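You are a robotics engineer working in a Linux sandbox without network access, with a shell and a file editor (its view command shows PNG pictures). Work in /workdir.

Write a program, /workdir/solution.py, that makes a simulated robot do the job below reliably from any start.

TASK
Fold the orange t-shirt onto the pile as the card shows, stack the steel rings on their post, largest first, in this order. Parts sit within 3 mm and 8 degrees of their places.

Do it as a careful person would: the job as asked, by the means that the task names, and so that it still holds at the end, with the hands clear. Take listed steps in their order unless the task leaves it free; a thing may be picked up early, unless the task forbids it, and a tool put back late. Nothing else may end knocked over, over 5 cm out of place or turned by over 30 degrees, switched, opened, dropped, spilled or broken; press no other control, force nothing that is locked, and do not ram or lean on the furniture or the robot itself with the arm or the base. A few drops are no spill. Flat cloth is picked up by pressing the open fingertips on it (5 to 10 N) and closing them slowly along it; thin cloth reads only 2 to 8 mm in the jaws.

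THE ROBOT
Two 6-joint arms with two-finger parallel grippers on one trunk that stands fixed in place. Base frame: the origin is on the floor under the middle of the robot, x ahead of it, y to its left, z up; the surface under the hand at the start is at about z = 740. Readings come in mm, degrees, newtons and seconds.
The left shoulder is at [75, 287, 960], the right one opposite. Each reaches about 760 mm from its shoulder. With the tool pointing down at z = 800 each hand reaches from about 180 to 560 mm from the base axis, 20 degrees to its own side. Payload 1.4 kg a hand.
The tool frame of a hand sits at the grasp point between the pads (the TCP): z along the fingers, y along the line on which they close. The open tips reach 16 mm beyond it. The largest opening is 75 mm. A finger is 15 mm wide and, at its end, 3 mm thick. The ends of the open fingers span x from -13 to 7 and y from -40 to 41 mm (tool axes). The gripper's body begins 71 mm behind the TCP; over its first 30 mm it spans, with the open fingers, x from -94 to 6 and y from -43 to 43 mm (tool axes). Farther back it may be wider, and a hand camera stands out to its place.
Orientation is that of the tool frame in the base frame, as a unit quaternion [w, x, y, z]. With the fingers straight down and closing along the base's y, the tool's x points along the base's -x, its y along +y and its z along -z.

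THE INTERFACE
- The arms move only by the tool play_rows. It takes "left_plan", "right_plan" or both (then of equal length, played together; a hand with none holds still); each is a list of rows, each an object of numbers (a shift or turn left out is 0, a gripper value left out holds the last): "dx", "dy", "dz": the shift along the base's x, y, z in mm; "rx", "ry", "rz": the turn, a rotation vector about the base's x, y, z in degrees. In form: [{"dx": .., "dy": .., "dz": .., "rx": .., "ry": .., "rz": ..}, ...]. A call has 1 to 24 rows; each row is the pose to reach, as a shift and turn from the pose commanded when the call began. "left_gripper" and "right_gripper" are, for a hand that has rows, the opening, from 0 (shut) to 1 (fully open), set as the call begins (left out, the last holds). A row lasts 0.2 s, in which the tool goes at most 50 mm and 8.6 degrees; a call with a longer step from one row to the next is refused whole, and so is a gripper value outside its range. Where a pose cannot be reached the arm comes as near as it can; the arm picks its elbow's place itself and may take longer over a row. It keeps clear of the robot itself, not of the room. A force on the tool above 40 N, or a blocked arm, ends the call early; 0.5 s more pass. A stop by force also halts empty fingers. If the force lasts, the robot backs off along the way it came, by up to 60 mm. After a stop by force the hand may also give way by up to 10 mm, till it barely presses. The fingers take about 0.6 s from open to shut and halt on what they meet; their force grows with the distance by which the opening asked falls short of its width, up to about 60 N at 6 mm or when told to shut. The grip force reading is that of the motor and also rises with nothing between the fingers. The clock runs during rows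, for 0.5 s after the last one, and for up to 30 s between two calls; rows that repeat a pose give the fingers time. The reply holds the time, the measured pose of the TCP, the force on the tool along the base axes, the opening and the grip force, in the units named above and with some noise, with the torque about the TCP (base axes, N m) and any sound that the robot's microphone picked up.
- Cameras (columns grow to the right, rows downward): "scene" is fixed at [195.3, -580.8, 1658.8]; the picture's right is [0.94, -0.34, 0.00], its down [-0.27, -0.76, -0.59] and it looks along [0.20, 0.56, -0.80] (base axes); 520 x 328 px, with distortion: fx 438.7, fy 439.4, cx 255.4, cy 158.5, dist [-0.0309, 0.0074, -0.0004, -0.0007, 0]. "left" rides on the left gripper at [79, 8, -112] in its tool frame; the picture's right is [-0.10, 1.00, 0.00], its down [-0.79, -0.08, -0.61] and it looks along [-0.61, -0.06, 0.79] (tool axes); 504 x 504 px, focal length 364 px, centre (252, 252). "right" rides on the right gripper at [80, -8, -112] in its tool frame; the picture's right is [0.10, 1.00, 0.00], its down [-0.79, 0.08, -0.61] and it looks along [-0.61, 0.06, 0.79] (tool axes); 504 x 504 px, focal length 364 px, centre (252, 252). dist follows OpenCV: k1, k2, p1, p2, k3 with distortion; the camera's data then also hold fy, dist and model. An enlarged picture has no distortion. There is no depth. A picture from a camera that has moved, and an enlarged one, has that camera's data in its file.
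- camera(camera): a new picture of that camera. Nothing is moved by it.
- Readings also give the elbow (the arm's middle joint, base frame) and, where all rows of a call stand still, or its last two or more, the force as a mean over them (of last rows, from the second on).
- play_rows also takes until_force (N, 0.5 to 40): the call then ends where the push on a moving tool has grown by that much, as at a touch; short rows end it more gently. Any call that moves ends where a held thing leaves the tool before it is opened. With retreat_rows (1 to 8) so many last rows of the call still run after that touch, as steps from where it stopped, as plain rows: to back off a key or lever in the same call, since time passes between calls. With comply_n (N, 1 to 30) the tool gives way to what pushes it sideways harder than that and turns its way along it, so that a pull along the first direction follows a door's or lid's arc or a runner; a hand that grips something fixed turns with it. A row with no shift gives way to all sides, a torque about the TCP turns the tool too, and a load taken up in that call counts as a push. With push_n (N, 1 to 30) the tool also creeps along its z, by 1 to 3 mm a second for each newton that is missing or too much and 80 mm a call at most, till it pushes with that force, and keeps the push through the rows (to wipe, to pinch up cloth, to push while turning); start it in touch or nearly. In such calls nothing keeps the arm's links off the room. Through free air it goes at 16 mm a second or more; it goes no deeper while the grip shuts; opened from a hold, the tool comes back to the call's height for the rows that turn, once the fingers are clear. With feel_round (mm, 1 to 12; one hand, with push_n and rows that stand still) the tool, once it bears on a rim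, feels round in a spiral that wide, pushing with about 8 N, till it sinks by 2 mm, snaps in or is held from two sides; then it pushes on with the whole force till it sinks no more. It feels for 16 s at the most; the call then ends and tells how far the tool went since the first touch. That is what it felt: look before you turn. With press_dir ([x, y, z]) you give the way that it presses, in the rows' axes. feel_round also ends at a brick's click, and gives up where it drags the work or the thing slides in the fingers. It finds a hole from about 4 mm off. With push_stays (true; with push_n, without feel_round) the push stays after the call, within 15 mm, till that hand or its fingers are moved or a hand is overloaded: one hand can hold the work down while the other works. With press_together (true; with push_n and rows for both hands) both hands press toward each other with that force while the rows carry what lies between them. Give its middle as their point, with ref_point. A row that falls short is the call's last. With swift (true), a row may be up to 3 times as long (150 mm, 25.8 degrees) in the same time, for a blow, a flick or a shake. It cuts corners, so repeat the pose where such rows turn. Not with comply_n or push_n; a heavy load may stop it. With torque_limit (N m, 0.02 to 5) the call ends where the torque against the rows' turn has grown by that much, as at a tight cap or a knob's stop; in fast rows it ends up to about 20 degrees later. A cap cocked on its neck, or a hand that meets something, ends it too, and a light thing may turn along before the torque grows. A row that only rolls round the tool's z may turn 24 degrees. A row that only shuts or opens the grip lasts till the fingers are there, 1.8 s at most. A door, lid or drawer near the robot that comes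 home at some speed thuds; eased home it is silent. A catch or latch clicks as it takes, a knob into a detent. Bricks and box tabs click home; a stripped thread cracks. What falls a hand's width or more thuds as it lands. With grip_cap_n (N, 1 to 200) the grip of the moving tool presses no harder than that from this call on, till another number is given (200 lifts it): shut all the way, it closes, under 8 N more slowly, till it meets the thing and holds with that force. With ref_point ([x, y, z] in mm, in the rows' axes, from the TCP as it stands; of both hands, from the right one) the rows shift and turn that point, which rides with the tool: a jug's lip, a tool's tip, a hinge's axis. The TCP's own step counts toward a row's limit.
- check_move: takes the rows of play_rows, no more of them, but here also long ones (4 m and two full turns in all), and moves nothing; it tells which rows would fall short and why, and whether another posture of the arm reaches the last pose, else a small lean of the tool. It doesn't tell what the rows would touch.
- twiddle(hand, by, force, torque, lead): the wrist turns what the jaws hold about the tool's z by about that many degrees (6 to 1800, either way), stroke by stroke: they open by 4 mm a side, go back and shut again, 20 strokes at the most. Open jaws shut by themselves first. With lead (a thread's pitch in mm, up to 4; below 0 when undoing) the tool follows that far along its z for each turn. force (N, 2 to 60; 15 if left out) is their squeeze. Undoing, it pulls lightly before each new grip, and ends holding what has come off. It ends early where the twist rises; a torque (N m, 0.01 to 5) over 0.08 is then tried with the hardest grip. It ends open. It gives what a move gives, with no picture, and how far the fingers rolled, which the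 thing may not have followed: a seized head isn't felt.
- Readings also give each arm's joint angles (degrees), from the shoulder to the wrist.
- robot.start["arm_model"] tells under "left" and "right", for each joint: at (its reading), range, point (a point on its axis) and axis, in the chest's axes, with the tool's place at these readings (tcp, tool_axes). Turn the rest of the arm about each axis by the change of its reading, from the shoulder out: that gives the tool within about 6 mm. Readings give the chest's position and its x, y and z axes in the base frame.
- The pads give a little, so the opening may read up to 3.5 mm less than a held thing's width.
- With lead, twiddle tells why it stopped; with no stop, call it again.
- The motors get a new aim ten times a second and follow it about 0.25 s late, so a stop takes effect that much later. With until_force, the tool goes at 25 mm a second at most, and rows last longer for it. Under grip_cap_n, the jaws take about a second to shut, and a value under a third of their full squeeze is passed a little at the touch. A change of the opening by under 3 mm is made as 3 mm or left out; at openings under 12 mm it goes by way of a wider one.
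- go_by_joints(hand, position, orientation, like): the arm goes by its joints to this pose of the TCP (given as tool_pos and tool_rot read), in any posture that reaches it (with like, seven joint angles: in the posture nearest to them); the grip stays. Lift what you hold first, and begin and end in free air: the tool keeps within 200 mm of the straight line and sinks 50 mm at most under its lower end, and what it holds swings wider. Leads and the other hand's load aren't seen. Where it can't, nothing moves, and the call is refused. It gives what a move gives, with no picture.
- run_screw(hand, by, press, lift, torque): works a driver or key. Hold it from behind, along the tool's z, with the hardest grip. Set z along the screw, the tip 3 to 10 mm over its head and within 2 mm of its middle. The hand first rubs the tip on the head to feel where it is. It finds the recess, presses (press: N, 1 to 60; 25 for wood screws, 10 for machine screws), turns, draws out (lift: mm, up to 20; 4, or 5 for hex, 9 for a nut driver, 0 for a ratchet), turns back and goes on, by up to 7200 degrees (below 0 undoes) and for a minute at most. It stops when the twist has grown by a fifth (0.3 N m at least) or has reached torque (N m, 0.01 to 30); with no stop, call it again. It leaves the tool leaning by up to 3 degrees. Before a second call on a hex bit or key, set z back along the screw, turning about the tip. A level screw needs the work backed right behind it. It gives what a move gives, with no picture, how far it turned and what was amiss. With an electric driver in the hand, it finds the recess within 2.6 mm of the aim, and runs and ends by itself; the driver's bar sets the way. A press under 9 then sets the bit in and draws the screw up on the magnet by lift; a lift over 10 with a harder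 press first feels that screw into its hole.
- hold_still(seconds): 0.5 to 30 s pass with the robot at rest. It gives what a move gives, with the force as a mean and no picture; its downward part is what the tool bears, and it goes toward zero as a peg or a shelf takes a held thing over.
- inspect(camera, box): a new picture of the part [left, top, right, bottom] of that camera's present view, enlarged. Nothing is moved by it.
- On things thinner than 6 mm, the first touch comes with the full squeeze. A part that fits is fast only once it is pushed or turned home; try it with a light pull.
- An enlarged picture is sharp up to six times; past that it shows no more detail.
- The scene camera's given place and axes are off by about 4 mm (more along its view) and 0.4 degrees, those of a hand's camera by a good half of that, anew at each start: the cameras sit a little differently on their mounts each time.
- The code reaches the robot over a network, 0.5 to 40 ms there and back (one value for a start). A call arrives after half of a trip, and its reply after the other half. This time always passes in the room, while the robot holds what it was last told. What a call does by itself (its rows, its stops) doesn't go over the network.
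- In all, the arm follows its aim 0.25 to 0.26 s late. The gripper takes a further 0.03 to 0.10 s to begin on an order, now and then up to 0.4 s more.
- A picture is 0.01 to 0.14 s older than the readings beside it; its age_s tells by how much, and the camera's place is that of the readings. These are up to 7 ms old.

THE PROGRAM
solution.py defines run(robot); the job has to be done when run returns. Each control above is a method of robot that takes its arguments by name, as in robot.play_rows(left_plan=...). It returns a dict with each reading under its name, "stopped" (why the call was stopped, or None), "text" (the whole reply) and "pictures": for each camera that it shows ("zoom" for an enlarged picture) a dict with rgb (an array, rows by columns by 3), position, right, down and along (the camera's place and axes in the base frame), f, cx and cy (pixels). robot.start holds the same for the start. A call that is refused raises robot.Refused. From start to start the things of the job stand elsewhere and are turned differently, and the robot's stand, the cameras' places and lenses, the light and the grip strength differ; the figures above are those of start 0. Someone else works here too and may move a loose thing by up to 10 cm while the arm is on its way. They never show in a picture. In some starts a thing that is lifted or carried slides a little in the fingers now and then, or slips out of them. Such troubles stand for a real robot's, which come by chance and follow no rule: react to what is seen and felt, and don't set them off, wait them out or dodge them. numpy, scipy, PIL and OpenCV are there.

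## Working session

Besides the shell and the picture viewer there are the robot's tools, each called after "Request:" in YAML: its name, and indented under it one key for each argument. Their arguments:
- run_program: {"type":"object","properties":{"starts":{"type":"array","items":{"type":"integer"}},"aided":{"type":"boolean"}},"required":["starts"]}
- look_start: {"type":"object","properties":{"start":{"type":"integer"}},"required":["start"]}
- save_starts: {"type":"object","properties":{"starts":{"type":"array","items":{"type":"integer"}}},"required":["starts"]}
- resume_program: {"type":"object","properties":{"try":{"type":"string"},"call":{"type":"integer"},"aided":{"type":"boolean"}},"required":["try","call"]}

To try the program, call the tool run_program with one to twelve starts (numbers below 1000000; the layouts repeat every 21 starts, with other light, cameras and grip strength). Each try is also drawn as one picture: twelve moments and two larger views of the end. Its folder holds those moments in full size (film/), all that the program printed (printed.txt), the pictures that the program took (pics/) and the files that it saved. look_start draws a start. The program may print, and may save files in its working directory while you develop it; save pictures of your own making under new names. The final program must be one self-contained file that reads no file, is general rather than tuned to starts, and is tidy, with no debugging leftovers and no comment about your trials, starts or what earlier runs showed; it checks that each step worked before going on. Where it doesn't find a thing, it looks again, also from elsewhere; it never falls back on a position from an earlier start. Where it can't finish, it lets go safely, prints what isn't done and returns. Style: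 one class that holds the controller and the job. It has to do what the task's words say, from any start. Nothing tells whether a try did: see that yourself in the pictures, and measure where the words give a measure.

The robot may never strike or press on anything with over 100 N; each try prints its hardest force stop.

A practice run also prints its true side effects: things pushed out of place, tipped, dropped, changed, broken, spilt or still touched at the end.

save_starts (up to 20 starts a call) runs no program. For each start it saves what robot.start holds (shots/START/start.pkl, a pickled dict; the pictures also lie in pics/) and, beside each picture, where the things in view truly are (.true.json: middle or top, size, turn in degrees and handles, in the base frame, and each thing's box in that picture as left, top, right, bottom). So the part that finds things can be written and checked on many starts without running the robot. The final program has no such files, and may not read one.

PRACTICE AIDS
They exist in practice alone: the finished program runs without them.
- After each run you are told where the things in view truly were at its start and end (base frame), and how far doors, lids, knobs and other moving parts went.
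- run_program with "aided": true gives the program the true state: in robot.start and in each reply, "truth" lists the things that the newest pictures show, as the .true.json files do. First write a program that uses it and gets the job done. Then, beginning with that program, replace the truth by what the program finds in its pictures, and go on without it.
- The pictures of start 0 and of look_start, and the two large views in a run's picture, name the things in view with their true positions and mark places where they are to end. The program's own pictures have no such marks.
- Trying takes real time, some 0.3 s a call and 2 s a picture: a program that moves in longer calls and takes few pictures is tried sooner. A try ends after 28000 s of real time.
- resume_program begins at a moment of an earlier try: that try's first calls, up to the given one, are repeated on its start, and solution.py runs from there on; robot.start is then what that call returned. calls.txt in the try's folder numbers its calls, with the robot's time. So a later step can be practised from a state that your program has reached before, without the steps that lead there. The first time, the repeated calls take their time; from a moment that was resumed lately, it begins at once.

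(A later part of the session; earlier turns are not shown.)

View /workdir/runs/042_start5005/film.png

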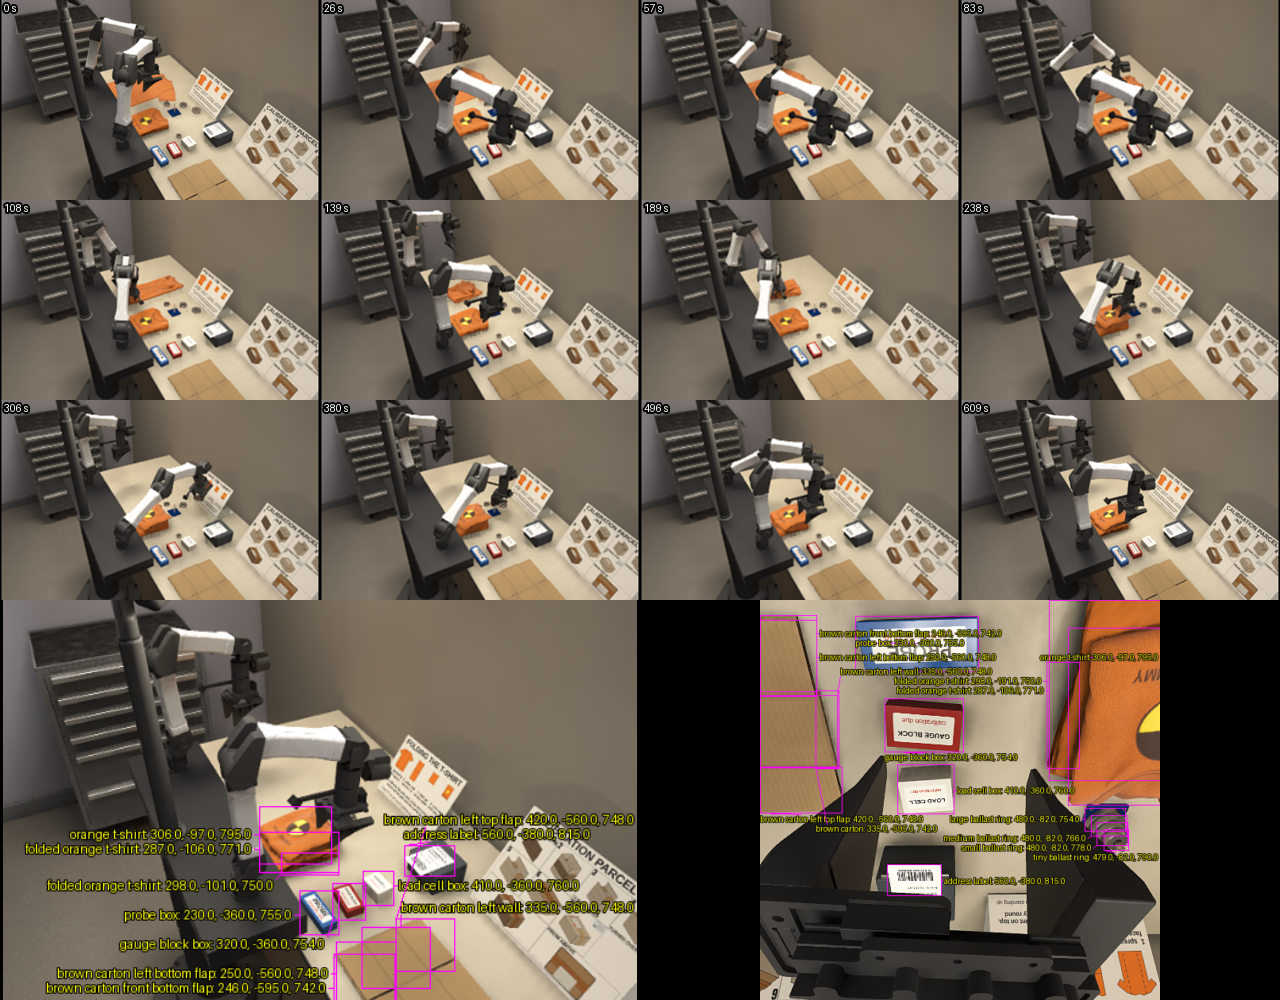

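```bash
cd /workdir; cat dev/g3.py | head -60; for r in 038 039 040; do echo == $r; cut -c1-200 runs/${r}_start3252/log.txt | head -50; done
```

```text
import traceback
class G(C):
    def pull(s,start,way,force):
        hand,rot='right',attitude(s.pile[2],0,-15)
        s.travel({hand:(start+60*UP,rot)},OPEN,give=LEVEL)
        s.touch_down({hand:(start+8*UP,rot)},force,LEVEL)
        origin,lead=s.pose(hand)[0],way+4*unit(way)
        for _ in range(4):
            begin=s.aim(hand)[0]; n=int(apart(begin,origin+lead)/7)+1
            s.follow({hand:[(s.at_level(hand,begin+(origin+lead-begin)*k/n)-UP,rot) for k in range(1,n+1)]},hold=1,give=LEVEL,force=force*(0.6*unit(way)-UP))
            rest=flat(origin+way-s.pose(hand)[0]); s.brief(f'slid rest {rest} F{s.state["right_force"]}',[hand])
            if rest@unit(way)<3: break
            lead=lead+rest
        s.snapshot(f'p{s.rn}',['right'])
        s.move({hand:(flat(s.pose(hand)[0])+(start[2]+60)*UP,None)},pace=20,give=LEVEL)
def run(robot):
    quiet(); st=startno(); b=G.resume(robot,f'/workdir/runs/037_start{st}/ck_turn.pkl')
    turn_args={3092:(A(286,204.1,-7.9),228.7,89.4),3182:(A(298.6,219.4,-8.4),235.4,89.0),3252:(A(282.4,207,-8.2),240.5,88.4)}[st]
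    try:
        b.k=100; b.o['end']-=30; mark=A(270.7,-116.8,-8.2)
        b.turn_over(*turn_args)
        def offset():
            seen=b.print_in(b.over(b.perch),PILE_TOP+28); d=A(*b.local(mark,seen),seen[2]-mark[2]); print('OFFSET',d); return d
        d=offset()
        for at,force,pull in ((60,2,20),(60,4,15)):
            o,ax=b.frame(b.pile); start=o+ax@A(d[0]-PRINT_BACK+at,d[1],PILE_TOP-TABLE+10)
            b.pull(start,pull*ax[:,0],force)
            print('PULL',at,force,pull); d=offset()
        b.side_view()
    except Exception: print(traceback.format_exc())
== 038
  print [ 270.9 -116.6   -8. ]
  print [ 280.9 -117.5   -7.3]
  near 0 (array([-2. , -2.2]), np.float64(-1.3))
  print [ 270.5 -117.1   -8.5]
  print [ 284.6 -127.1   -7.8]
  near 90 (array([  2.7, -11.5]), np.float64(-1.8))
CHECK turn 120
  turn (array([282.4, 207. ,  -8.2]), 240.5, 88.4)
  corner [-6.  59.4]  corner [  2.  -68.4]  [128] down [0.0, 0.0] t=220.7 rt=658 | [352.1 256.3 754.9] e[-2.8 -0.3 -1. ] z[ 0.1 -0.5] Fz7.9 o74.8 | [341.1 125.3 751.1] e[-3.5 -3.6 -2.4] z[0.2 0.4] Fz7
  corner [-5.  61.4]  corner [  8.  -74.4]  [136] shut t=226.3 rt=738 | [401.7 248.7 754. ] e[10.5 -2.6  3.8] z[ 0.1 -0.5] Fz5.8 o9.0 | [386.8 124.7 745. ] e[5.9 1.  2.3] z[0.3 0.5] Fz6.5 o8.7
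  held {'left': array([112.1,  58.3,   5.1]), 'right': array([115. , -66.6,   1.3])} [[109, 67, 38], [105, -59, 27], [125, 66, 5], [133, -62, 4], [73, -2, 9]] top 47.0
  [139] carried t=228.1 rt=762 | [424.8 247.4 818. ] e[ 2.  -0.3  0.9] z[ 0.1 -0.5] Fz-1.7 o9.0 | [408.1 122.6 817.1] e[0.8 2.9 3.8] z[0.2 0.5] Fz-0.8 o8.4
  lifted [[133, 69, 101], [127, -60, 97], [144, 67, 62], [148, -62, 55], [98, -1, 60]] top 111.0
  behind left False
  behind right False
  [144] carried t=231.1 rt=802 | [398.6 251.2 976.1] e[-3.3  0.5 -2.9] z[ 0.2 -0.5] Fz-1.1 o8.7 | [382.4 125.6 974.7] e[-1.1  2.5 -4.3] z[0.4 0.4] Fz-1.4 o8.4
  [145] carried t=236.1 rt=866 | [172.1 -53.8 980.1] e[ 0.8 -5.3  1.1] z[ 0.  -0.5] Fz-1.7 o8.7 | [ 155.  -175.3  981.1] e[0.7 1.  2.1] z[0.2 0.5] Fz1.2 o8.4
  hang [[-124, 65, 256], [-143, -64, 264], [-115, 63, 216], [-129, -64, 217], [-166, -2, 224]] top 278.0
  [148] carried t=241.6 rt=953 | [309.3 -72.5 813.9] e[-0.7 -5.6  5.9] z[-0.5 -0.5] Fz2.4 o8.4 | [ 295.1 -192.1  809.6] e[2.  2.7 1.6] z[-0.3  0.6] Fz2.4 o8.4
  [150] carried t=249.6 rt=1035 | [404.  -77.  800.7] e[0.7 2.3 0.7] z[-0.3 -0.5] Fz0.4 o35.6 | [ 383.4 -208.5  799.7] e[-2.9 -1.5 -0.3] z[-0.2  0.5] Fz0.0 o36.4
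  [150] laid t=249.6 rt=1035 | [404.  -77.  800.7] e[0.7 2.3 0.7] z[-0.3 -0.5] Fz0.4 o35.6 | [ 383.4 -208.5  799.7] e[-2.9 -1.5 -0.3] z[-0.2  0.5] Fz0.0 o36.4
  laid [[71, 48, 51], [58, -67, 49], [11, 58, 62], [-6, -69, 62], [81, -9, 54]] top 97.0
  freed [[71, 48, 51], [58, -67, 49], [11, 58, 62], [-6, -69, 62], [81, -9, 53]] top 96.0
RESULT rect [[-93, -87], [53, -94], [72, 81], [-92, 82]] own [[71, 48, 51], [58, -67, 49], [11, 58, 62], [-6, -69, 62], [81, -9, 53]] top 96.0 pile [ 295. -117.   -6.]
  print [ 259.8 -118.8   -2.2]
OFFSET [-10.7  -3.8   5.8]
  [165] down [0.0, 0.0] t=272.0 rt=1138 | [ 325.4 -133.1  791.9] e[-0.6 -1.3  2. ] z[-0. -0.] Fz7.1 o75.0
  shoved ('right', np.float64(-7.5499461395216185), array([ 326. , -131.8,  792. ]), array([ 337.9, -133.4,  792. ]), 0, 3)
  [167] up t=274.3 rt=1165 | [ 331.6 -134.   881.9] e[ 3.6  0.1 -0.1] z[0. 0.] Fz-0.3 o75.0
PULL 55 3 12
RESULT rect [[-92, -88], [78, -78], [73, 82], [-91, 82]] own [[71, 48, 49], [66, -66, 48], [13, 57, 62], [-5, -68, 62], [84, -8, 45]] top 83.0 pile [ 295. -117.   -6.]
  print [ 260.8 -119.9   -2. ]
OFFSET [-9.5 -4.7  6. ]
  [174] down [0.0, 0.0] t=287.1 rt=1209 | [ 325.9 -132.5  791. ] e[-1.1  0.4  0.7] z[-0. -0.] Fz10.2 o74.8
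  shoved ('right', np.float64(-7.5499461395216185), array([ 327.1, -132.9,  792. ]), array([ 339. , -134.5,  792. ]), 0, 6)
  [176] up t=289.4 rt=1232 | [ 332.7 -135.   881.5] e[ 2.5 -0.5 -0.5] z[0. 0.] Fz-0.5 o75.0
PULL 55 6 12
RESULT rect [[-91, -88], [81, -80], [74, 82], [-91, 82]] own [[72, 48, 49], [67, -66, 48], [14, 57, 62], [-4, -69, 61], [86, -7, 44]] top 82.0 pile [ 295. -117.   -6.]
  print [ 262.4 -120.6   -2.8]
OFFSET [-7.9 -5.2  5.2]
  [184] down [0.0, 0.0] t=302.4 rt=1290 | [ 262.5 -127.2  793.9] e[-1.7 -2.1  1.2] z[-0. -0.] Fz9.1 o74.5
  shoved ('right', np.float64(-7.5499461395216185), array([ 264.2, -125. ,  792. ]), array([ 274.1, -126.4,  792. ]), 0, 4)
  [186] up t=304.5 rt=1317 | [ 271.6 -121.2  881.6] e[ 5.5  5.6 -0.4] z[0. 0.] Fz-0.7 o74.8
PULL -10 4 10
RESULT rect [[-89, -88], [84, -82], [74, 84], [-92, 82]] own [[73, 48, 50], [68, -66, 47], [14, 57, 63], [-1, -69, 60], [86, -7, 44]] top 79.0 pile [ 295. -117.   -6.]
  print [ 263.8 -121.8   -3.6]
OFFSET [-6.3 -6.1  4.4]
== 039
CHECK turn 105
  turn (array([282.4, 207. ,  -8.2]), 240.5, 88.4)
  corner [-6.  58.4]  corner [  3.  -69.4]  [114] down [0.0, 0.0] t=190.1 rt=35 | [350.9 255.5 754.5] e[-3.8 -0.1 -0.5] z[ 0.1 -0.5] Fz9.3 o74.8 | [343.3 125.5 751.5] e[-2.1 -2.3 -5.2] z[0.2 0.4] Fz8.
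  corner [-5.  61.4]  corner [  5.  -72.9]  [122] shut t=195.8 rt=104 | [401.3 249.2 752.8] e[10.3 -1.1  3.2] z[ 0.1 -0.5] Fz5.9 o8.4 | [387.9 125.1 745.2] e[6.2 2.5 2.6] z[0.3 0.5] Fz6.3 o8.1
  held {'left': array([111.7,  58.7,   4.7]), 'right': array([116.1, -66.1,   1.7])} [[107, 65, 33], [105, -58, 29], [129, 71, 4], [134, -60, 4], [76, 11, 12]] top 46.0
  [125] carried t=197.6 rt=131 | [424.6 246.5 820.6] e[ 2.2 -1.7  3.9] z[ 0.1 -0.5] Fz-1.7 o8.4 | [405.2 120.4 813.9] e[-3.2  0.3  0.2] z[0.2 0.5] Fz-1.7 o7.8
  lifted [[130, 66, 100], [123, -61, 96], [148, 68, 60], [145, -61, 50], [100, 8, 58]] top 113.0
  behind left False
  behind right False
  [130] carried t=200.6 rt=173 | [400.2 248.9 974.4] e[-1.7 -2.2 -4.6] z[ 0.2 -0.5] Fz-1.1 o8.4 | [380.7 124.2 975.6] e[-2.9  0.5 -3.4] z[0.4 0.4] Fz-1.3 o7.8
  [131] carried t=205.6 rt=221 | [172.6 -53.9 981.3] e[ 1.3 -5.3  2.3] z[ 0.  -0.5] Fz-1.9 o8.4 | [ 155.9 -175.8  980.3] e[1.5 0.4 1.3] z[0.2 0.5] Fz1.2 o7.8
  hang [[-127, 63, 254], [-143, -64, 265], [-112, 65, 212], [-128, -64, 213], [-162, 8, 224]] top 281.0
STEP 2 [[-127, 49, 171], [-131, -72, 170]] [[-183, -46, 163], [-107, -91, 54], [-62, 69, 65], [-123, 95, 182], [-113, -1, 112]] hem [[-126, 62, 227], [-136, -64, 237]]
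STEP 4 [[-128, 50, 155], [-129, -70, 153]] [[-181, -45, 147], [-95, -82, 39], [-62, 71, 47], [-122, 96, 165], [-112, 0, 93]] hem [[-124, 63, 210], [-134, -63, 218]]
STEP 7 [[-92, 51, 127], [-91, -71, 129]] [[-121, -90, 33], [-54, -74, 44], [-29, 70, 31], [-84, 96, 139], [-86, 0, 70]] hem [[-87, 64, 185], [-91, -65, 192]]
STEP 10 [[-56, 49, 107], [-60, -73, 105]] [[-110, -92, 18], [-24, -72, 30], [-31, 91, 64], [-102, 80, 3], [-64, -1, 54]] hem [[-50, 62, 164], [-57, -69, 167]]
STEP 13 [[-24, 47, 84], [-27, -74, 83]] [[-102, -91, 22], [-13, -85, 58], [-4, 93, 95], [-100, 79, 7], [-45, -1, 42]] hem [[-17, 60, 142], [-22, -69, 144]]
STEP 17 [[9, 47, 56], [3, -75, 55]] [[-87, -90, 27], [13, -92, 70], [32, 90, 66], [-85, 79, 8], [-23, -2, 29]] hem [[20, 58, 115], [11, -71, 114]]
STEP 22 [[33, 44, 31], [30, -75, 29]] [[-72, -91, 29], [42, -94, 41], [58, 86, 38], [-75, 80, 17], [-8, -3, 20]] hem [[48, 60, 93], [40, -73, 85]]
  [156] carried t=218.8 rt=387 | [430.1 -79.9 798.9] e[ 2.1  2.7 -1.1] z[-0.2 -0.6] Fz0.4 o35.8 | [ 411.3 -209.9  798.6] e[ 0.2  0.4 -1.4] z[-0.1  0.5] Fz0.5 o35.8
  [156] laid t=218.8 rt=387 | [430.1 -79.9 798.9] e[ 2.1  2.7 -1.1] z[-0.2 -0.6] Fz0.4 o35.8 | [ 411.3 -209.9  798.6] e[ 0.2  0.4 -1.4] z[-0.1  0.5] Fz0.5 o35.8
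  laid [[90, 56, 49], [80, -69, 48], [33, 57, 57], [13, -69, 61], [101, -5, 49]] top 95.0
  freed [[90, 56, 49], [80, -69, 48], [33, 57, 57], [13, -69, 61], [101, -5, 48]] top 95.0
RESULT rect [[-73, -91], [79, -96], [90, 92], [-76, 80]] own [[90, 56, 49], [80, -69, 48], [33, 57, 57], [13, -69, 61], [101, -5, 48]] top 95.0 pile [ 295. -117.   -6.]
== 040
CHECK turn 105
  turn (array([282.4, 207. ,  -8.2]), 240.5, 88.4)
  corner [-6.  57.4]  corner [  4.  -69.4]  [113] down [0.0, 0.0] t=188.3 rt=30 | [351.  254.5 754.2] e[-3.6 -0.1  0.2] z[ 0.1 -0.5] Fz9.8 o74.8 | [344.7 125.7 751.9] e[-1.7 -2.  -5.1] z[0.2 0.4] Fz7.
  corner [-4.  62.4]  corner [  7.  -73.4]  [121] shut t=193.9 rt=87 | [401.7 249.9 751.3] e[10.7  0.6  3.4] z[ 0.1 -0.5] Fz7.5 o8.4 | [388.7 124.3 745.6] e[6.  1.9 2.3] z[0.3 0.5] Fz6.0 o7.8
  held {'left': array([111.9,  59.5,   4.4]), 'right': array([117. , -66.7,   2.1])} [[108, 67, 45], [106, -58, 30], [127, 71, 4], [134, -61, 4], [79, 6, 9]] top 46.0
  [124] carried t=195.6 rt=111 | [422.7 247.9 816.3] e[-0.  -1.  -0.1] z[ 0.1 -0.5] Fz-1.7 o8.1 | [409.  121.3 818.1] e[-0.2  1.9  4. ] z[0.2 0.5] Fz-1.7 o7.8
  lifted [[130, 69, 108], [127, -60, 100], [144, 73, 58], [146, -61, 53], [101, 6, 64]] top 114.0
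  behind left False
  behind right False
  [129] carried t=198.5 rt=150 | [400.  251.  975.5] e[-2.  -0.9 -3.5] z[ 0.2 -0.5] Fz-1.0 o8.1 | [381.3 123.9 974.1] e[-2.1  0.9 -4.9] z[0.4 0.4] Fz-1.8 o7.6
  [130] carried t=203.4 rt=202 | [170.4 -53.1 981.3] e[-1.  -5.2  2.3] z[ 0.  -0.5] Fz-1.9 o8.1 | [ 156.7 -174.7  982. ] e[2.5 2.2 3. ] z[0.2 0.5] Fz2.1 o7.6
  hang [[-126, 65, 266], [-142, -62, 268], [-115, 69, 213], [-129, -63, 216], [-163, 6, 231]] top 280.0
  [133] carried t=208.8 rt=281 | [305.1 -72.5 813.7] e[-0.1 -6.8  5.7] z[-0.5 -0.5] Fz1.6 o8.1 | [ 290.3 -189.3  809.8] e[2.1 5.4 1.8] z[-0.3  0.6] Fz1.9 o7.6
  [135] carried t=212.1 rt=320 | [399.  -80.2 800.3] e[ 0.6 -2.2  0.3] z[-0.3 -0.5] Fz-0.8 o36.1 | [ 380.4 -206.3  799.6] e[-0.9  0.7 -0.4] z[-0.1  0.5] Fz0.4 o35.6
  [135] laid t=212.1 rt=320 | [399.  -80.2 800.3] e[ 0.6 -2.2  0.3] z[-0.3 -0.5] Fz-0.8 o36.1 | [ 380.4 -206.3  799.6] e[-0.9  0.7 -0.4] z[-0.1  0.5] Fz0.4 o35.6
  laid [[60, 58, 49], [60, -65, 47], [2, 63, 63], [-11, -66, 66], [76, 1, 46]] top 91.0
  freed [[60, 58, 49], [60, -65, 47], [2, 63, 63], [-11, -66, 66], [76, 1, 46]] top 91.0
RESULT rect [[-96, -89], [68, -88], [57, 96], [-91, 82]] own [[60, 58, 49], [60, -65, 47], [2, 63, 63], [-11, -66, 66], [76, 1, 46]] top 91.0 pile [ 295. -117.   -6.]
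  print [ 255.  -118.2   -0.5]
OFFSET [-15.4  -3.7   7.7]
  [149] down [0.0, 0.0] t=235.0 rt=400 | [ 326.7 -132.   795.8] e[ 0.3 -0.2  2. ] z[-0.3  0. ] Fz5.0 o75.0
  [150] slid rest [2. 3. 0.] F[-4.6, -0.1, 3.0] t=236.6 rt=414 | [ 344.5 -137.6  795.7] e[-5.9 -2.5  0.9] z[-0.3  0. ] Fz3.0 o75.0
PULL 60 2 20
RESULT rect [[-87, -91], [72, -87], [70, 87], [-93, 82]] own [[62, 59, 49], [64, -65, 47], [5, 63, 63], [-2, -65, 63], [84, 9, 43]] top 85.0 pile [ 295. -117.   -6.]
  print [ 263.3 -119.2    0.2]
OFFSET [-7.  -3.5  8.4]
  [158] down [0.0, 0.0] t=250.2 rt=456 | [ 337.8 -132.4  794.5] e[3.2 0.3 1.6] z[-0.2  0. ] Fz8.1 o74.8
  [159] slid rest [-6.7  1.6  0. ] F[-5.2, -0.5, 4.4] t=251.8 rt=471 | [ 359.5 -136.   794. ] e[ 2.8 -1.1  0.5] z[-0.3  0. ] Fz4.4 o74.8
PULL 60 4 15
RESULT rect [[-93, 80], [-82, -92], [93, -66], [69, 90]] own [[61, 61, 49], [65, -64, 47], [5, 65, 63], [2, -64, 62], [86, 13, 43]] top 85.0 pile [ 305. -123.   -2.]
  print [ 276.  -127.5    7.5]
OFFSET [ 6.7 -9.8 15.7]
```

```bash
cd /workdir; for r in 037 041; do for d in runs/${r}_start*; do echo $d $(grep pile2 $d/log.txt | sed 's/.*err//') "|" $(grep "  hang" $d/log.txt | cut -c7-) "|" $(grep -A0 "  pat (-" $d/log.txt | head -1 | sed 's/ top.*neck/ neck/') "|" $(grep stroked $d/log.txt | sed 's/ top.*neck/ neck/'); done; done
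```

```text
runs/037_start3027 [-4.8 -4.1] -2.6 | [[-135, 56, 250], [-143, -61, 272], [-118, 42, 218], [-125, -59, 214], [-160, 5, 243]] top 292.0 | pat (-25,) 10 neck [110, -14, 43] | stroked neck [113, -16, 41]
runs/037_start3064 [-1.7 1.7] 3.6 | [[-146, 71, 262], [-138, -44, 276], [-130, 50, 201], [-127, -70, 222], [-154, -7, 223]] top 290.0 | pat (-25,) 7 neck [93, 2, 60] | stroked neck [97, 3, 51]
runs/037_start3070 [-2.9 5.5] -1.9 | [[-128, 76, 248], [-140, -39, 256], [-123, 79, 214], [-130, -48, 208], [-171, 11, 215]] top 266.0 | pat (-25,) 8 neck [99, 7, 50] | stroked neck [107, 8, 44]
runs/037_start3092 [-0.6 -2.1] 0.9 | [[-141, 53, 281], [-134, -76, 274], [-133, 34, 225], [-126, -73, 211], [-153, -13, 236]] top 288.0 | pat (-25,) 11 neck [92, -12, 66] | stroked neck [96, -8, 55]
runs/037_start3116 [-3.6 3.5] -0.5 | [[-130, 62, 263], [-137, -57, 258], [-127, 68, 227], [-135, -45, 225], [-159, 3, 203]] top 275.0 | pat (-25,) 7 neck [105, 4, 51] | stroked neck [122, 5, 14]
runs/037_start3129 [-7.6 -2.3] -4.8 | [[-130, 86, 263], [-145, -71, 269], [-126, 65, 224], [-133, -53, 223], [-168, 25, 233]] top 272.0 | pat (-25,) 10 neck [98, -1, 48] | stroked neck [101, -2, 45]
runs/037_start3157 [-2.8 10. ] 3.9 | [[-138, 58, 265], [-134, -59, 268], [-123, 35, 212], [-117, -67, 211], [-144, -9, 235]] top 281.0 | pat (-25,) 8 neck [97, 7, 58] | stroked neck [102, 8, 53]
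runs/037_start3182 [-0.1 4.6] 3.0 | [[-142, 58, 262], [-129, -53, 260], [-135, 16, 236], [-121, -47, 221], [-164, -9, 230]] top 281.0 | pat (-25,) 10 neck [85, 4, 56] | stroked neck [88, 7, 48]
runs/037_start3205 [-0.8 2.8] 0.9 | [[-142, 49, 260], [-132, -71, 261], [-123, 45, 209], [-128, -31, 231], [-177, -16, 250]] top 277.0 | pat (-25,) 9 neck [74, 7, 60] | stroked neck [78, -6, 54]
runs/037_start3229 [-6.4 1.1] -2.7 | [[-121, 72, 234], [-144, -51, 265], [-107, 75, 212], [-115, 25, 190], [-161, 22, 214]] top 282.0 | pat (-25,) 9 neck [97, 8, 46] | stroked neck [102, 10, 44]
runs/037_start3252 [ 0.2 -6.8] -1.5 | [[-128, 60, 262], [-142, -65, 267], [-112, 66, 215], [-128, -66, 215], [-158, 5, 219]] top 281.0 | pat (-25,) 15 neck [102, -1, 44] | stroked neck [105, 1, 43]
runs/037_start3256 [-3.5 11.3] 0.2 | [[-131, 45, 254], [-129, -59, 260], [-125, 63, 231], [-124, -68, 220], [-163, 6, 226]] top 271.0 | pat (-25,) 11 neck [87, 14, 43] | stroked neck [87, 14, 43]
runs/041_start3294 [ 3.2 -7.4] -1.4 | [[-140, 59, 222], [-140, -87, 249], [-104, 50, 196], [-125, -78, 199], [-147, -1, 233]] top 284.0 | pat (-30,) 11 neck [75, -8, 48] | stroked neck [75, -9, 47]
runs/041_start3300 [-5.8 -5.7] -2.7 | [[-155, 43, 239], [-144, -60, 271], [-128, 66, 228], [-134, -29, 246], [-172, 3, 215]] top 282.0 | pat (-30,) 11 neck [86, -14, 56] | stroked neck [109, -5, 43]
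runs/041_start3331 [-1.5 3.7] 0.5 | [[-147, 42, 290], [-134, -77, 275], [-132, 45, 213], [-133, -60, 210], [-161, -4, 242]] top 294.0 | pat (-30,) 9 neck [85, -9, 58] | stroked neck [86, -9, 57]
runs/041_start3346 [-3.7 9.6] 2.4 | [[-138, 48, 256], [-138, -41, 247], [-126, 55, 203], [-123, -4, 225], [-151, 1, 219]] top 275.0 | pat (-30,) 7 neck [60, 11, 61] | stroked neck [64, 10, 58]
runs/041_start3362 [ 0.4 -3. ] 2.3 | [[-127, 64, 244], [-137, -62, 267], [-118, 35, 224], [-107, -8, 217], [-156, -3, 223]] top 282.0 | pat (-30,) 8 neck [52, 2, 73] | stroked neck [100, 5, 45]
runs/041_start3385 [-4.7 4.3] -1.3 | [[-149, 36, 264], [-139, -39, 248], [-127, 82, 227], [-121, -48, 196], [-172, 18, 215]] top 268.0 | pat (-30,) 8 neck [99, 13, 52] | stroked neck [107, 17, 47]
runs/041_start3407 [ 0.6 -1.4] 1.5 | [[-141, 47, 262], [-138, -84, 274], [-122, 38, 193], [-127, -58, 214], [-155, -19, 239]] top 287.0 | pat (-30,) 10 neck [44, -15, 52] | stroked neck [46, -11, 49]
runs/041_start3431 [-3.8 3.4] -0.6 | [[-140, 46, 217], [-141, -76, 263], [-118, 60, 177], [-128, -67, 208], [-143, 10, 222]] top 279.0 | pat (-30,) 8 neck [69, 11, 71] | stroked neck [71, 13, 69]
runs/041_start3455 [-2.6 4.2] 2.7 | [[-151, 58, 262], [-132, -53, 266], [-133, 48, 203], [-129, -30, 223], [-156, -6, 232]] top 281.0 | pat (-30,) 9 neck [88, -3, 53] | stroked neck [89, 2, 45]
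runs/041_start3481 [-5.3 0. ] -2.0 | [[-126, 77, 260], [-141, -59, 267], [-114, 84, 217], [-122, -29, 219], [-157, 21, 220]] top 272.0 | pat (-30,) 8 neck [89, 13, 46] | stroked neck [90, 15, 45]
runs/041_start3505 [-1.8 2.5] 3.0 | [[-147, 54, 257], [-137, -56, 271], [-129, 39, 202], [-128, -68, 221], [-157, -3, 228]] top 285.0 | pat (-30,) 8 neck [71, 12, 62] | stroked neck [72, 13, 61]
runs/041_start3508 [-2.6 6.9] 0.2 | [[-142, 35, 225], [-135, -61, 238], [-127, 59, 187], [-129, -56, 221], [-145, 19, 229]] top 276.0 | pat (-30,) 9 neck [79, 27, 68] | stroked neck [83, 28, 62]
```

```bash
cd /workdir; awk '/swing_round/{f=1} f' runs/042_start5005/log.txt | head -34 | cut -c1-330 | sed -E 's/\(\(\{left.*-> None/(..) -> None/; s/touch_down \(.*->/touch_down ->/'; echo; awk '/swing_round/{f=1} f' runs/042_start5017/log.txt | head -24 | cut -c1-700 | sed -E 's/\(\(\{left.*-> None/(..) -> None/; s/touch_down \(.*->/touch_down ->/'
```

```text
[89] t=159.9 swing_round ([391.5 201.8   5.6]) -> ([281.4 228.5  -3.8] 238.2 88.7) | o [0.0, 25.8]
 [93] t=165.0 near_pile (0) -> [ 285.1 -100.9    6.3] | o [0.0, 74.9] pile [ 289.9 -112.4    4.8]
 [97] t=171.9 near_pile (90) -> [284.2 -91.2   6.4] | o [0.0, 74.9] pile [ 289.9 -112.4    4.8]
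[97] t=171.9 sight_pile () -> None | o [0.0, 74.9] pile [284.6 -96.    5.9]
    [103] t=183.9 corner (left [281.4 228.5  -3.8] 88.7 32 4.0) -> [11.  61.7] | o [74.9, 74.9]
    [104] t=183.9 corner (right [281.4 228.5  -3.8] 88.7 32 4.0) -> [-10.  -35.7] | o [74.9, 74.9]
    [107] t=187.5 touch_down -> True | o [74.9, 74.5] [357.8 283.2 750.9] e[-4.5 -1.7  2. ] Fz12.1 [332.9 187.  761.3] e[-2.  -2.1  1.1] Fz8.9
    [108] t=187.5 corner (left [281.4 228.5  -3.8] 88.7 32 1.1) -> [ 9.  62.7] | o [74.9, 74.5]
    [109] t=187.5 corner (right [281.4 228.5  -3.8] 88.7 32 11.5) -> [-13.  -39.7] | o [74.9, 74.5]
    [113] t=192.4 pinch ((left right) 75.0 [36.6 -2.4 -4.7] 6 4) -> (left right) | o [8.4, 8.7] [404.6 283.2 749.3] e[5.7 0.6 2.1] Fz7.5 [378.7 189.  759.2] e[7.2 2.2 3. ] Fz6.7
   [113] t=192.4 take_edge <9> -> {left:[119.4  62.7   1.1] right:[ 99.7 -33.   11.5]} | o [8.4, 8.7]
   [114] t=194.2 carry (..) -> None | o [8.0, 8.7] [426.3 282.9 813.7] e[ 0.6 -0.9  0.6] Fz-1.4 [400.7 189.2 827.1] e[1.2 3.5 3.5] Fz-
   [115] t=194.2 left_behind (left [281.4 228.5  -3.8]) -> False | o [8.0, 8.7]
   [116] t=194.2 left_behind (right [281.4 228.5  -3.8]) -> False | o [8.0, 8.7]
  [116] t=194.2 take_collar ([281.4 228.5  -3.8] 88.7 29.3) -> ([140.4 120.7] [ 64.7 -35. ]) | o [8.0, 8.7]
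  [117] t=197.0 carry (<10>) -> None | o [8.0, 8.4] [396.9 282.9 976.6] e[-0.5 -2.7 -4.2] Fz-0.4 [392.6 189.2 988.6] e[1.7 3.  7.8] Fz1.0
 [117] t=197.0 hang_up ([281.4 228.5  -3.8] 238.2 88.7) -> ([393.1 221.1  -3.8] [ 49.8 -49.8] 104.3) | o [8.0, 8.4]
 [118] t=202.1 carry (<18>) -> None | o [8.0, 8.4] [149.8 -68.7 981.5] e[ 1.  -2.8  0.7] Fz-1.7 [ 161.  -161.4  983.5] e[2.  3.6 2.7] Fz1.2
 [119] t=207.3 carry (<22>) -> None | o [8.0, 8.4] [292.8 -52.5 810.3] e[ 3.  -1.1  2.3] Fz1.4 [ 304.6 -147.3  808.8] e[4.5 3.3 0.8] Fz1.2
 [121] t=215.1 carry (..) -> None | o [35.7, 36.1] [398.8 -42.4 802.6] e[-0.8 -2.2  2.6] Fz0.5 [ 412.  -137.7  799.9] e[ 2.2  1.6 -0.1
[123] t=217.5 turn_over ([281.4 228.5  -3.8] 238.2 88.7) -> None | o [35.7, 36.1]
 [129] t=230.3 touch_down -> True | o [35.7, 74.9] [267.1 328.9 961. ] e[-2.9 -1.1  1. ] Fz0.3 [256.9 -97.8 787.6] e[2.1 1.3 0.7] Fz8.7
[130] t=231.5 pat (-30) -> 5.6 | o [35.7, 74.9]
 [135] t=239.5 touch_down -> True | o [35.7, 74.9] [266.3 329.4 960.9] e[-3.7 -0.6  0.9] Fz0.4 [341.6 -88.8 790.3] e[ 2.3  1.6 -0.8] Fz6.7
[136] t=240.7 pat (55 0) -> 8.3 | o [35.7, 74.9]
 [142] t=248.2 touch_down -> True | o [35.7, 74.9] [265.6 329.7 960.6] e[-4.4 -0.3  0.6] Fz0.6 [ 192.4 -105.9  781.1] e[-0.7 -0.5  2. ] Fz9.5
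[143] t=249.3 pat (-92 0) -> -0.9 | o [35.7, 74.9]
 [148] t=254.8 touch_down -> True | o [35.7, 74.9] [265.3 329.9 960.5] e[-4.7 -0.1  0.5] Fz0.4 [219.1 -64.4 787.5] e[2.8 2.4 1.3] Fz9.9
[149] t=256.0 pat (-65 36) -> 5.5 | o [35.7, 74.9]
 [154] t=261.7 touch_down -> True | o [35.7, 74.9] [265.  329.9 960.4] e[-5.  -0.1  0.4] Fz0.0 [ 227.4 -137.2  785.5] e[3.8 1.3 0.4] Fz7.9
[155] t=262.9 pat (-65 -36) -> 3.5 | o [35.7, 74.9]
[157] t=267.3 lies_on_pile () -> True | o [35.7, 0.0] pile [284.6 -96.    5.9]
[161] t=273.7 survey (((400 -80) (400 -260))) -> None | o [35.7, 0.0] loose [(40, [484, 25], 1.24), (31, [423, -263], 1.23), (31, [415, -276], 1.33), (49, [571, -39], 1.07), (58, [625, -117], 0.94)]
[168] t=293.1 sight_post () -> None | o [35.7, 74.9]

[85] t=152.3 swing_round ([366.4 151.5   1.5]) -> ([280.  220.9  -8.4] 239.0 88.0) | o [0.0, 25.8]
 [89] t=157.0 near_pile (0) -> [ 303.5 -255.    10.1] | o [0.0, 74.7] pile [ 298.3 -263.6    8.5]
 [93] t=164.1 near_pile (90) -> [ 304.7 -245.9    7.5] | o [0.0, 74.7] pile [ 298.3 -263.6    8.5]
[93] t=164.1 sight_pile () -> None | o [0.0, 74.7] pile [ 304.1 -250.5    8.7]
    [98] t=175.0 corner (left [280.  220.9  -8.4] 88.0 32 4.0) -> [ 4. 55.] | o [75.0, 74.7]
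    [99] t=175.0 corner (right [280.  220.9  -8.4] 88.0 32 4.0) -> [ -6. -37.] | o [75.0, 74.7]
    [101] t=177.6 touch_down -> True | o [74.9, 74.6] [358.  266.2 753.9] e[-0.9  1.4  1. ] Fz13.0 [332.  173.1 757.6] e[-3.6 -2.3  0.5] Fz8.1
    [102] t=177.6 corner (left [280.  220.9  -8.4] 88.0 32 4.1) -> [ 4. 60.] | o [74.9, 74.6]
    [103] t=177.6 corner (right [280.  220.9  -8.4] 88.0 32 7.8) -> [ -3. -43.] | o [74.9, 74.6]
    [107] t=182.5 pinch ((left right) 75.0 [36.3 -5.3 -4.7] 6 4) -> (left right) | o [8.0, 8.5] [404.5 257.3 751.6] e[ 9.3 -2.2  3.7] Fz6.8 [380.  169.3 757.7] e[ 8.1 -0.7  4.4] Fz7.6
   [107] t=182.5 take_edge <9> -> {left:[117.9  54.1   4.1] right:[106.5 -36.5   7.8]} | o [8.0, 8.5]
   [108] t=184.1 carry (..) -> None | o [7.8, 8.3] [427.1 255.9 817.7] e[ 1.6 -0.3  1.7] Fz-1.2 [402.6 167.8 824.7] e[2.1 3.6 4.8] Fz-1.0
   [109] t=184.1 left_behind (left [280.  220.9  -8.4]) -> False | o [7.8, 8.3]
   [110] t=184.1 left_behind (right [280.  220.9  -8.4]) -> False | o [7.8, 8.3]
  [110] t=184.1 take_collar ([280.  220.9  -8.4] 88.0 31.0) -> ([138.9 127.5] [ 56.1 -38.5]) | o [7.8, 8.3]
  [111] t=187.0 carry (<10>) -> None | o [7.8, 8.3] [396.4 257.8 976.4] e[-2.5 -2.3 -3.6] Fz-1.5 [382.2 169.8 977.7] e[-3.   3.3 -2.3] Fz-1.9
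 [111] t=187.0 hang_up ([280.  220.9  -8.4] 239.0 88.0) -> ([390.8 204.6  -8.4] [ 47.3 -47.3] 106.0) | o [7.8, 8.3]
 [112] t=192.7 carry (<18>) -> None | o [7.7, 8.3] [ 157.7 -200.6  963.1] e[ -8.8  23.1 -16.9] Fz-4.0 [ 183.9 -317.5  983.4] e[-1.4 -1.5  0.4] Fz3.6
 [113] t=197.8 carry (<22>) -> None | o [7.5, 8.2] [ 307.4 -206.   813.4] e[ 2.1 -3.5  5.4] Fz1.8 [ 325.2 -296.1  806.6] e[ 5.5 -0.1 -1.4] Fz0.5
 [115] t=205.7 carry (..) -> None | o [35.5, 36.2] [ 418.2 -183.1  799.7] e[ 2.6  2.4 -0.3] Fz0.1 [ 432.  -280.1  799.7] e[ 2.1 -1.  -0.3] Fz0.3
[117] t=208.1 turn_over ([280.  220.9  -8.4] 239.0 88.0) -> None | o [35.5, 36.2]
 [124] t=221.3 touch_down -> True | o [35.5, 75.0] [268.  329.9 957.9] e[-2.  -0.1 -2.1] Fz0.1 [ 276.6 -255.1  788.6] e[ 2.1 -0.   2.7] Fz10.6
[125] t=222.4 pat (-30) -> 6.6 | o [35.5, 75.0]
 [131] t=231.9 touch_down -> True | o [35.5, 75.0] [267.1 330.1 957.4] e[-2.9  0.1 -2.6] Fz0.7 [ 363.9 -240.7  785.4] e[5.4 1.4 2.1] Fz10.3
```

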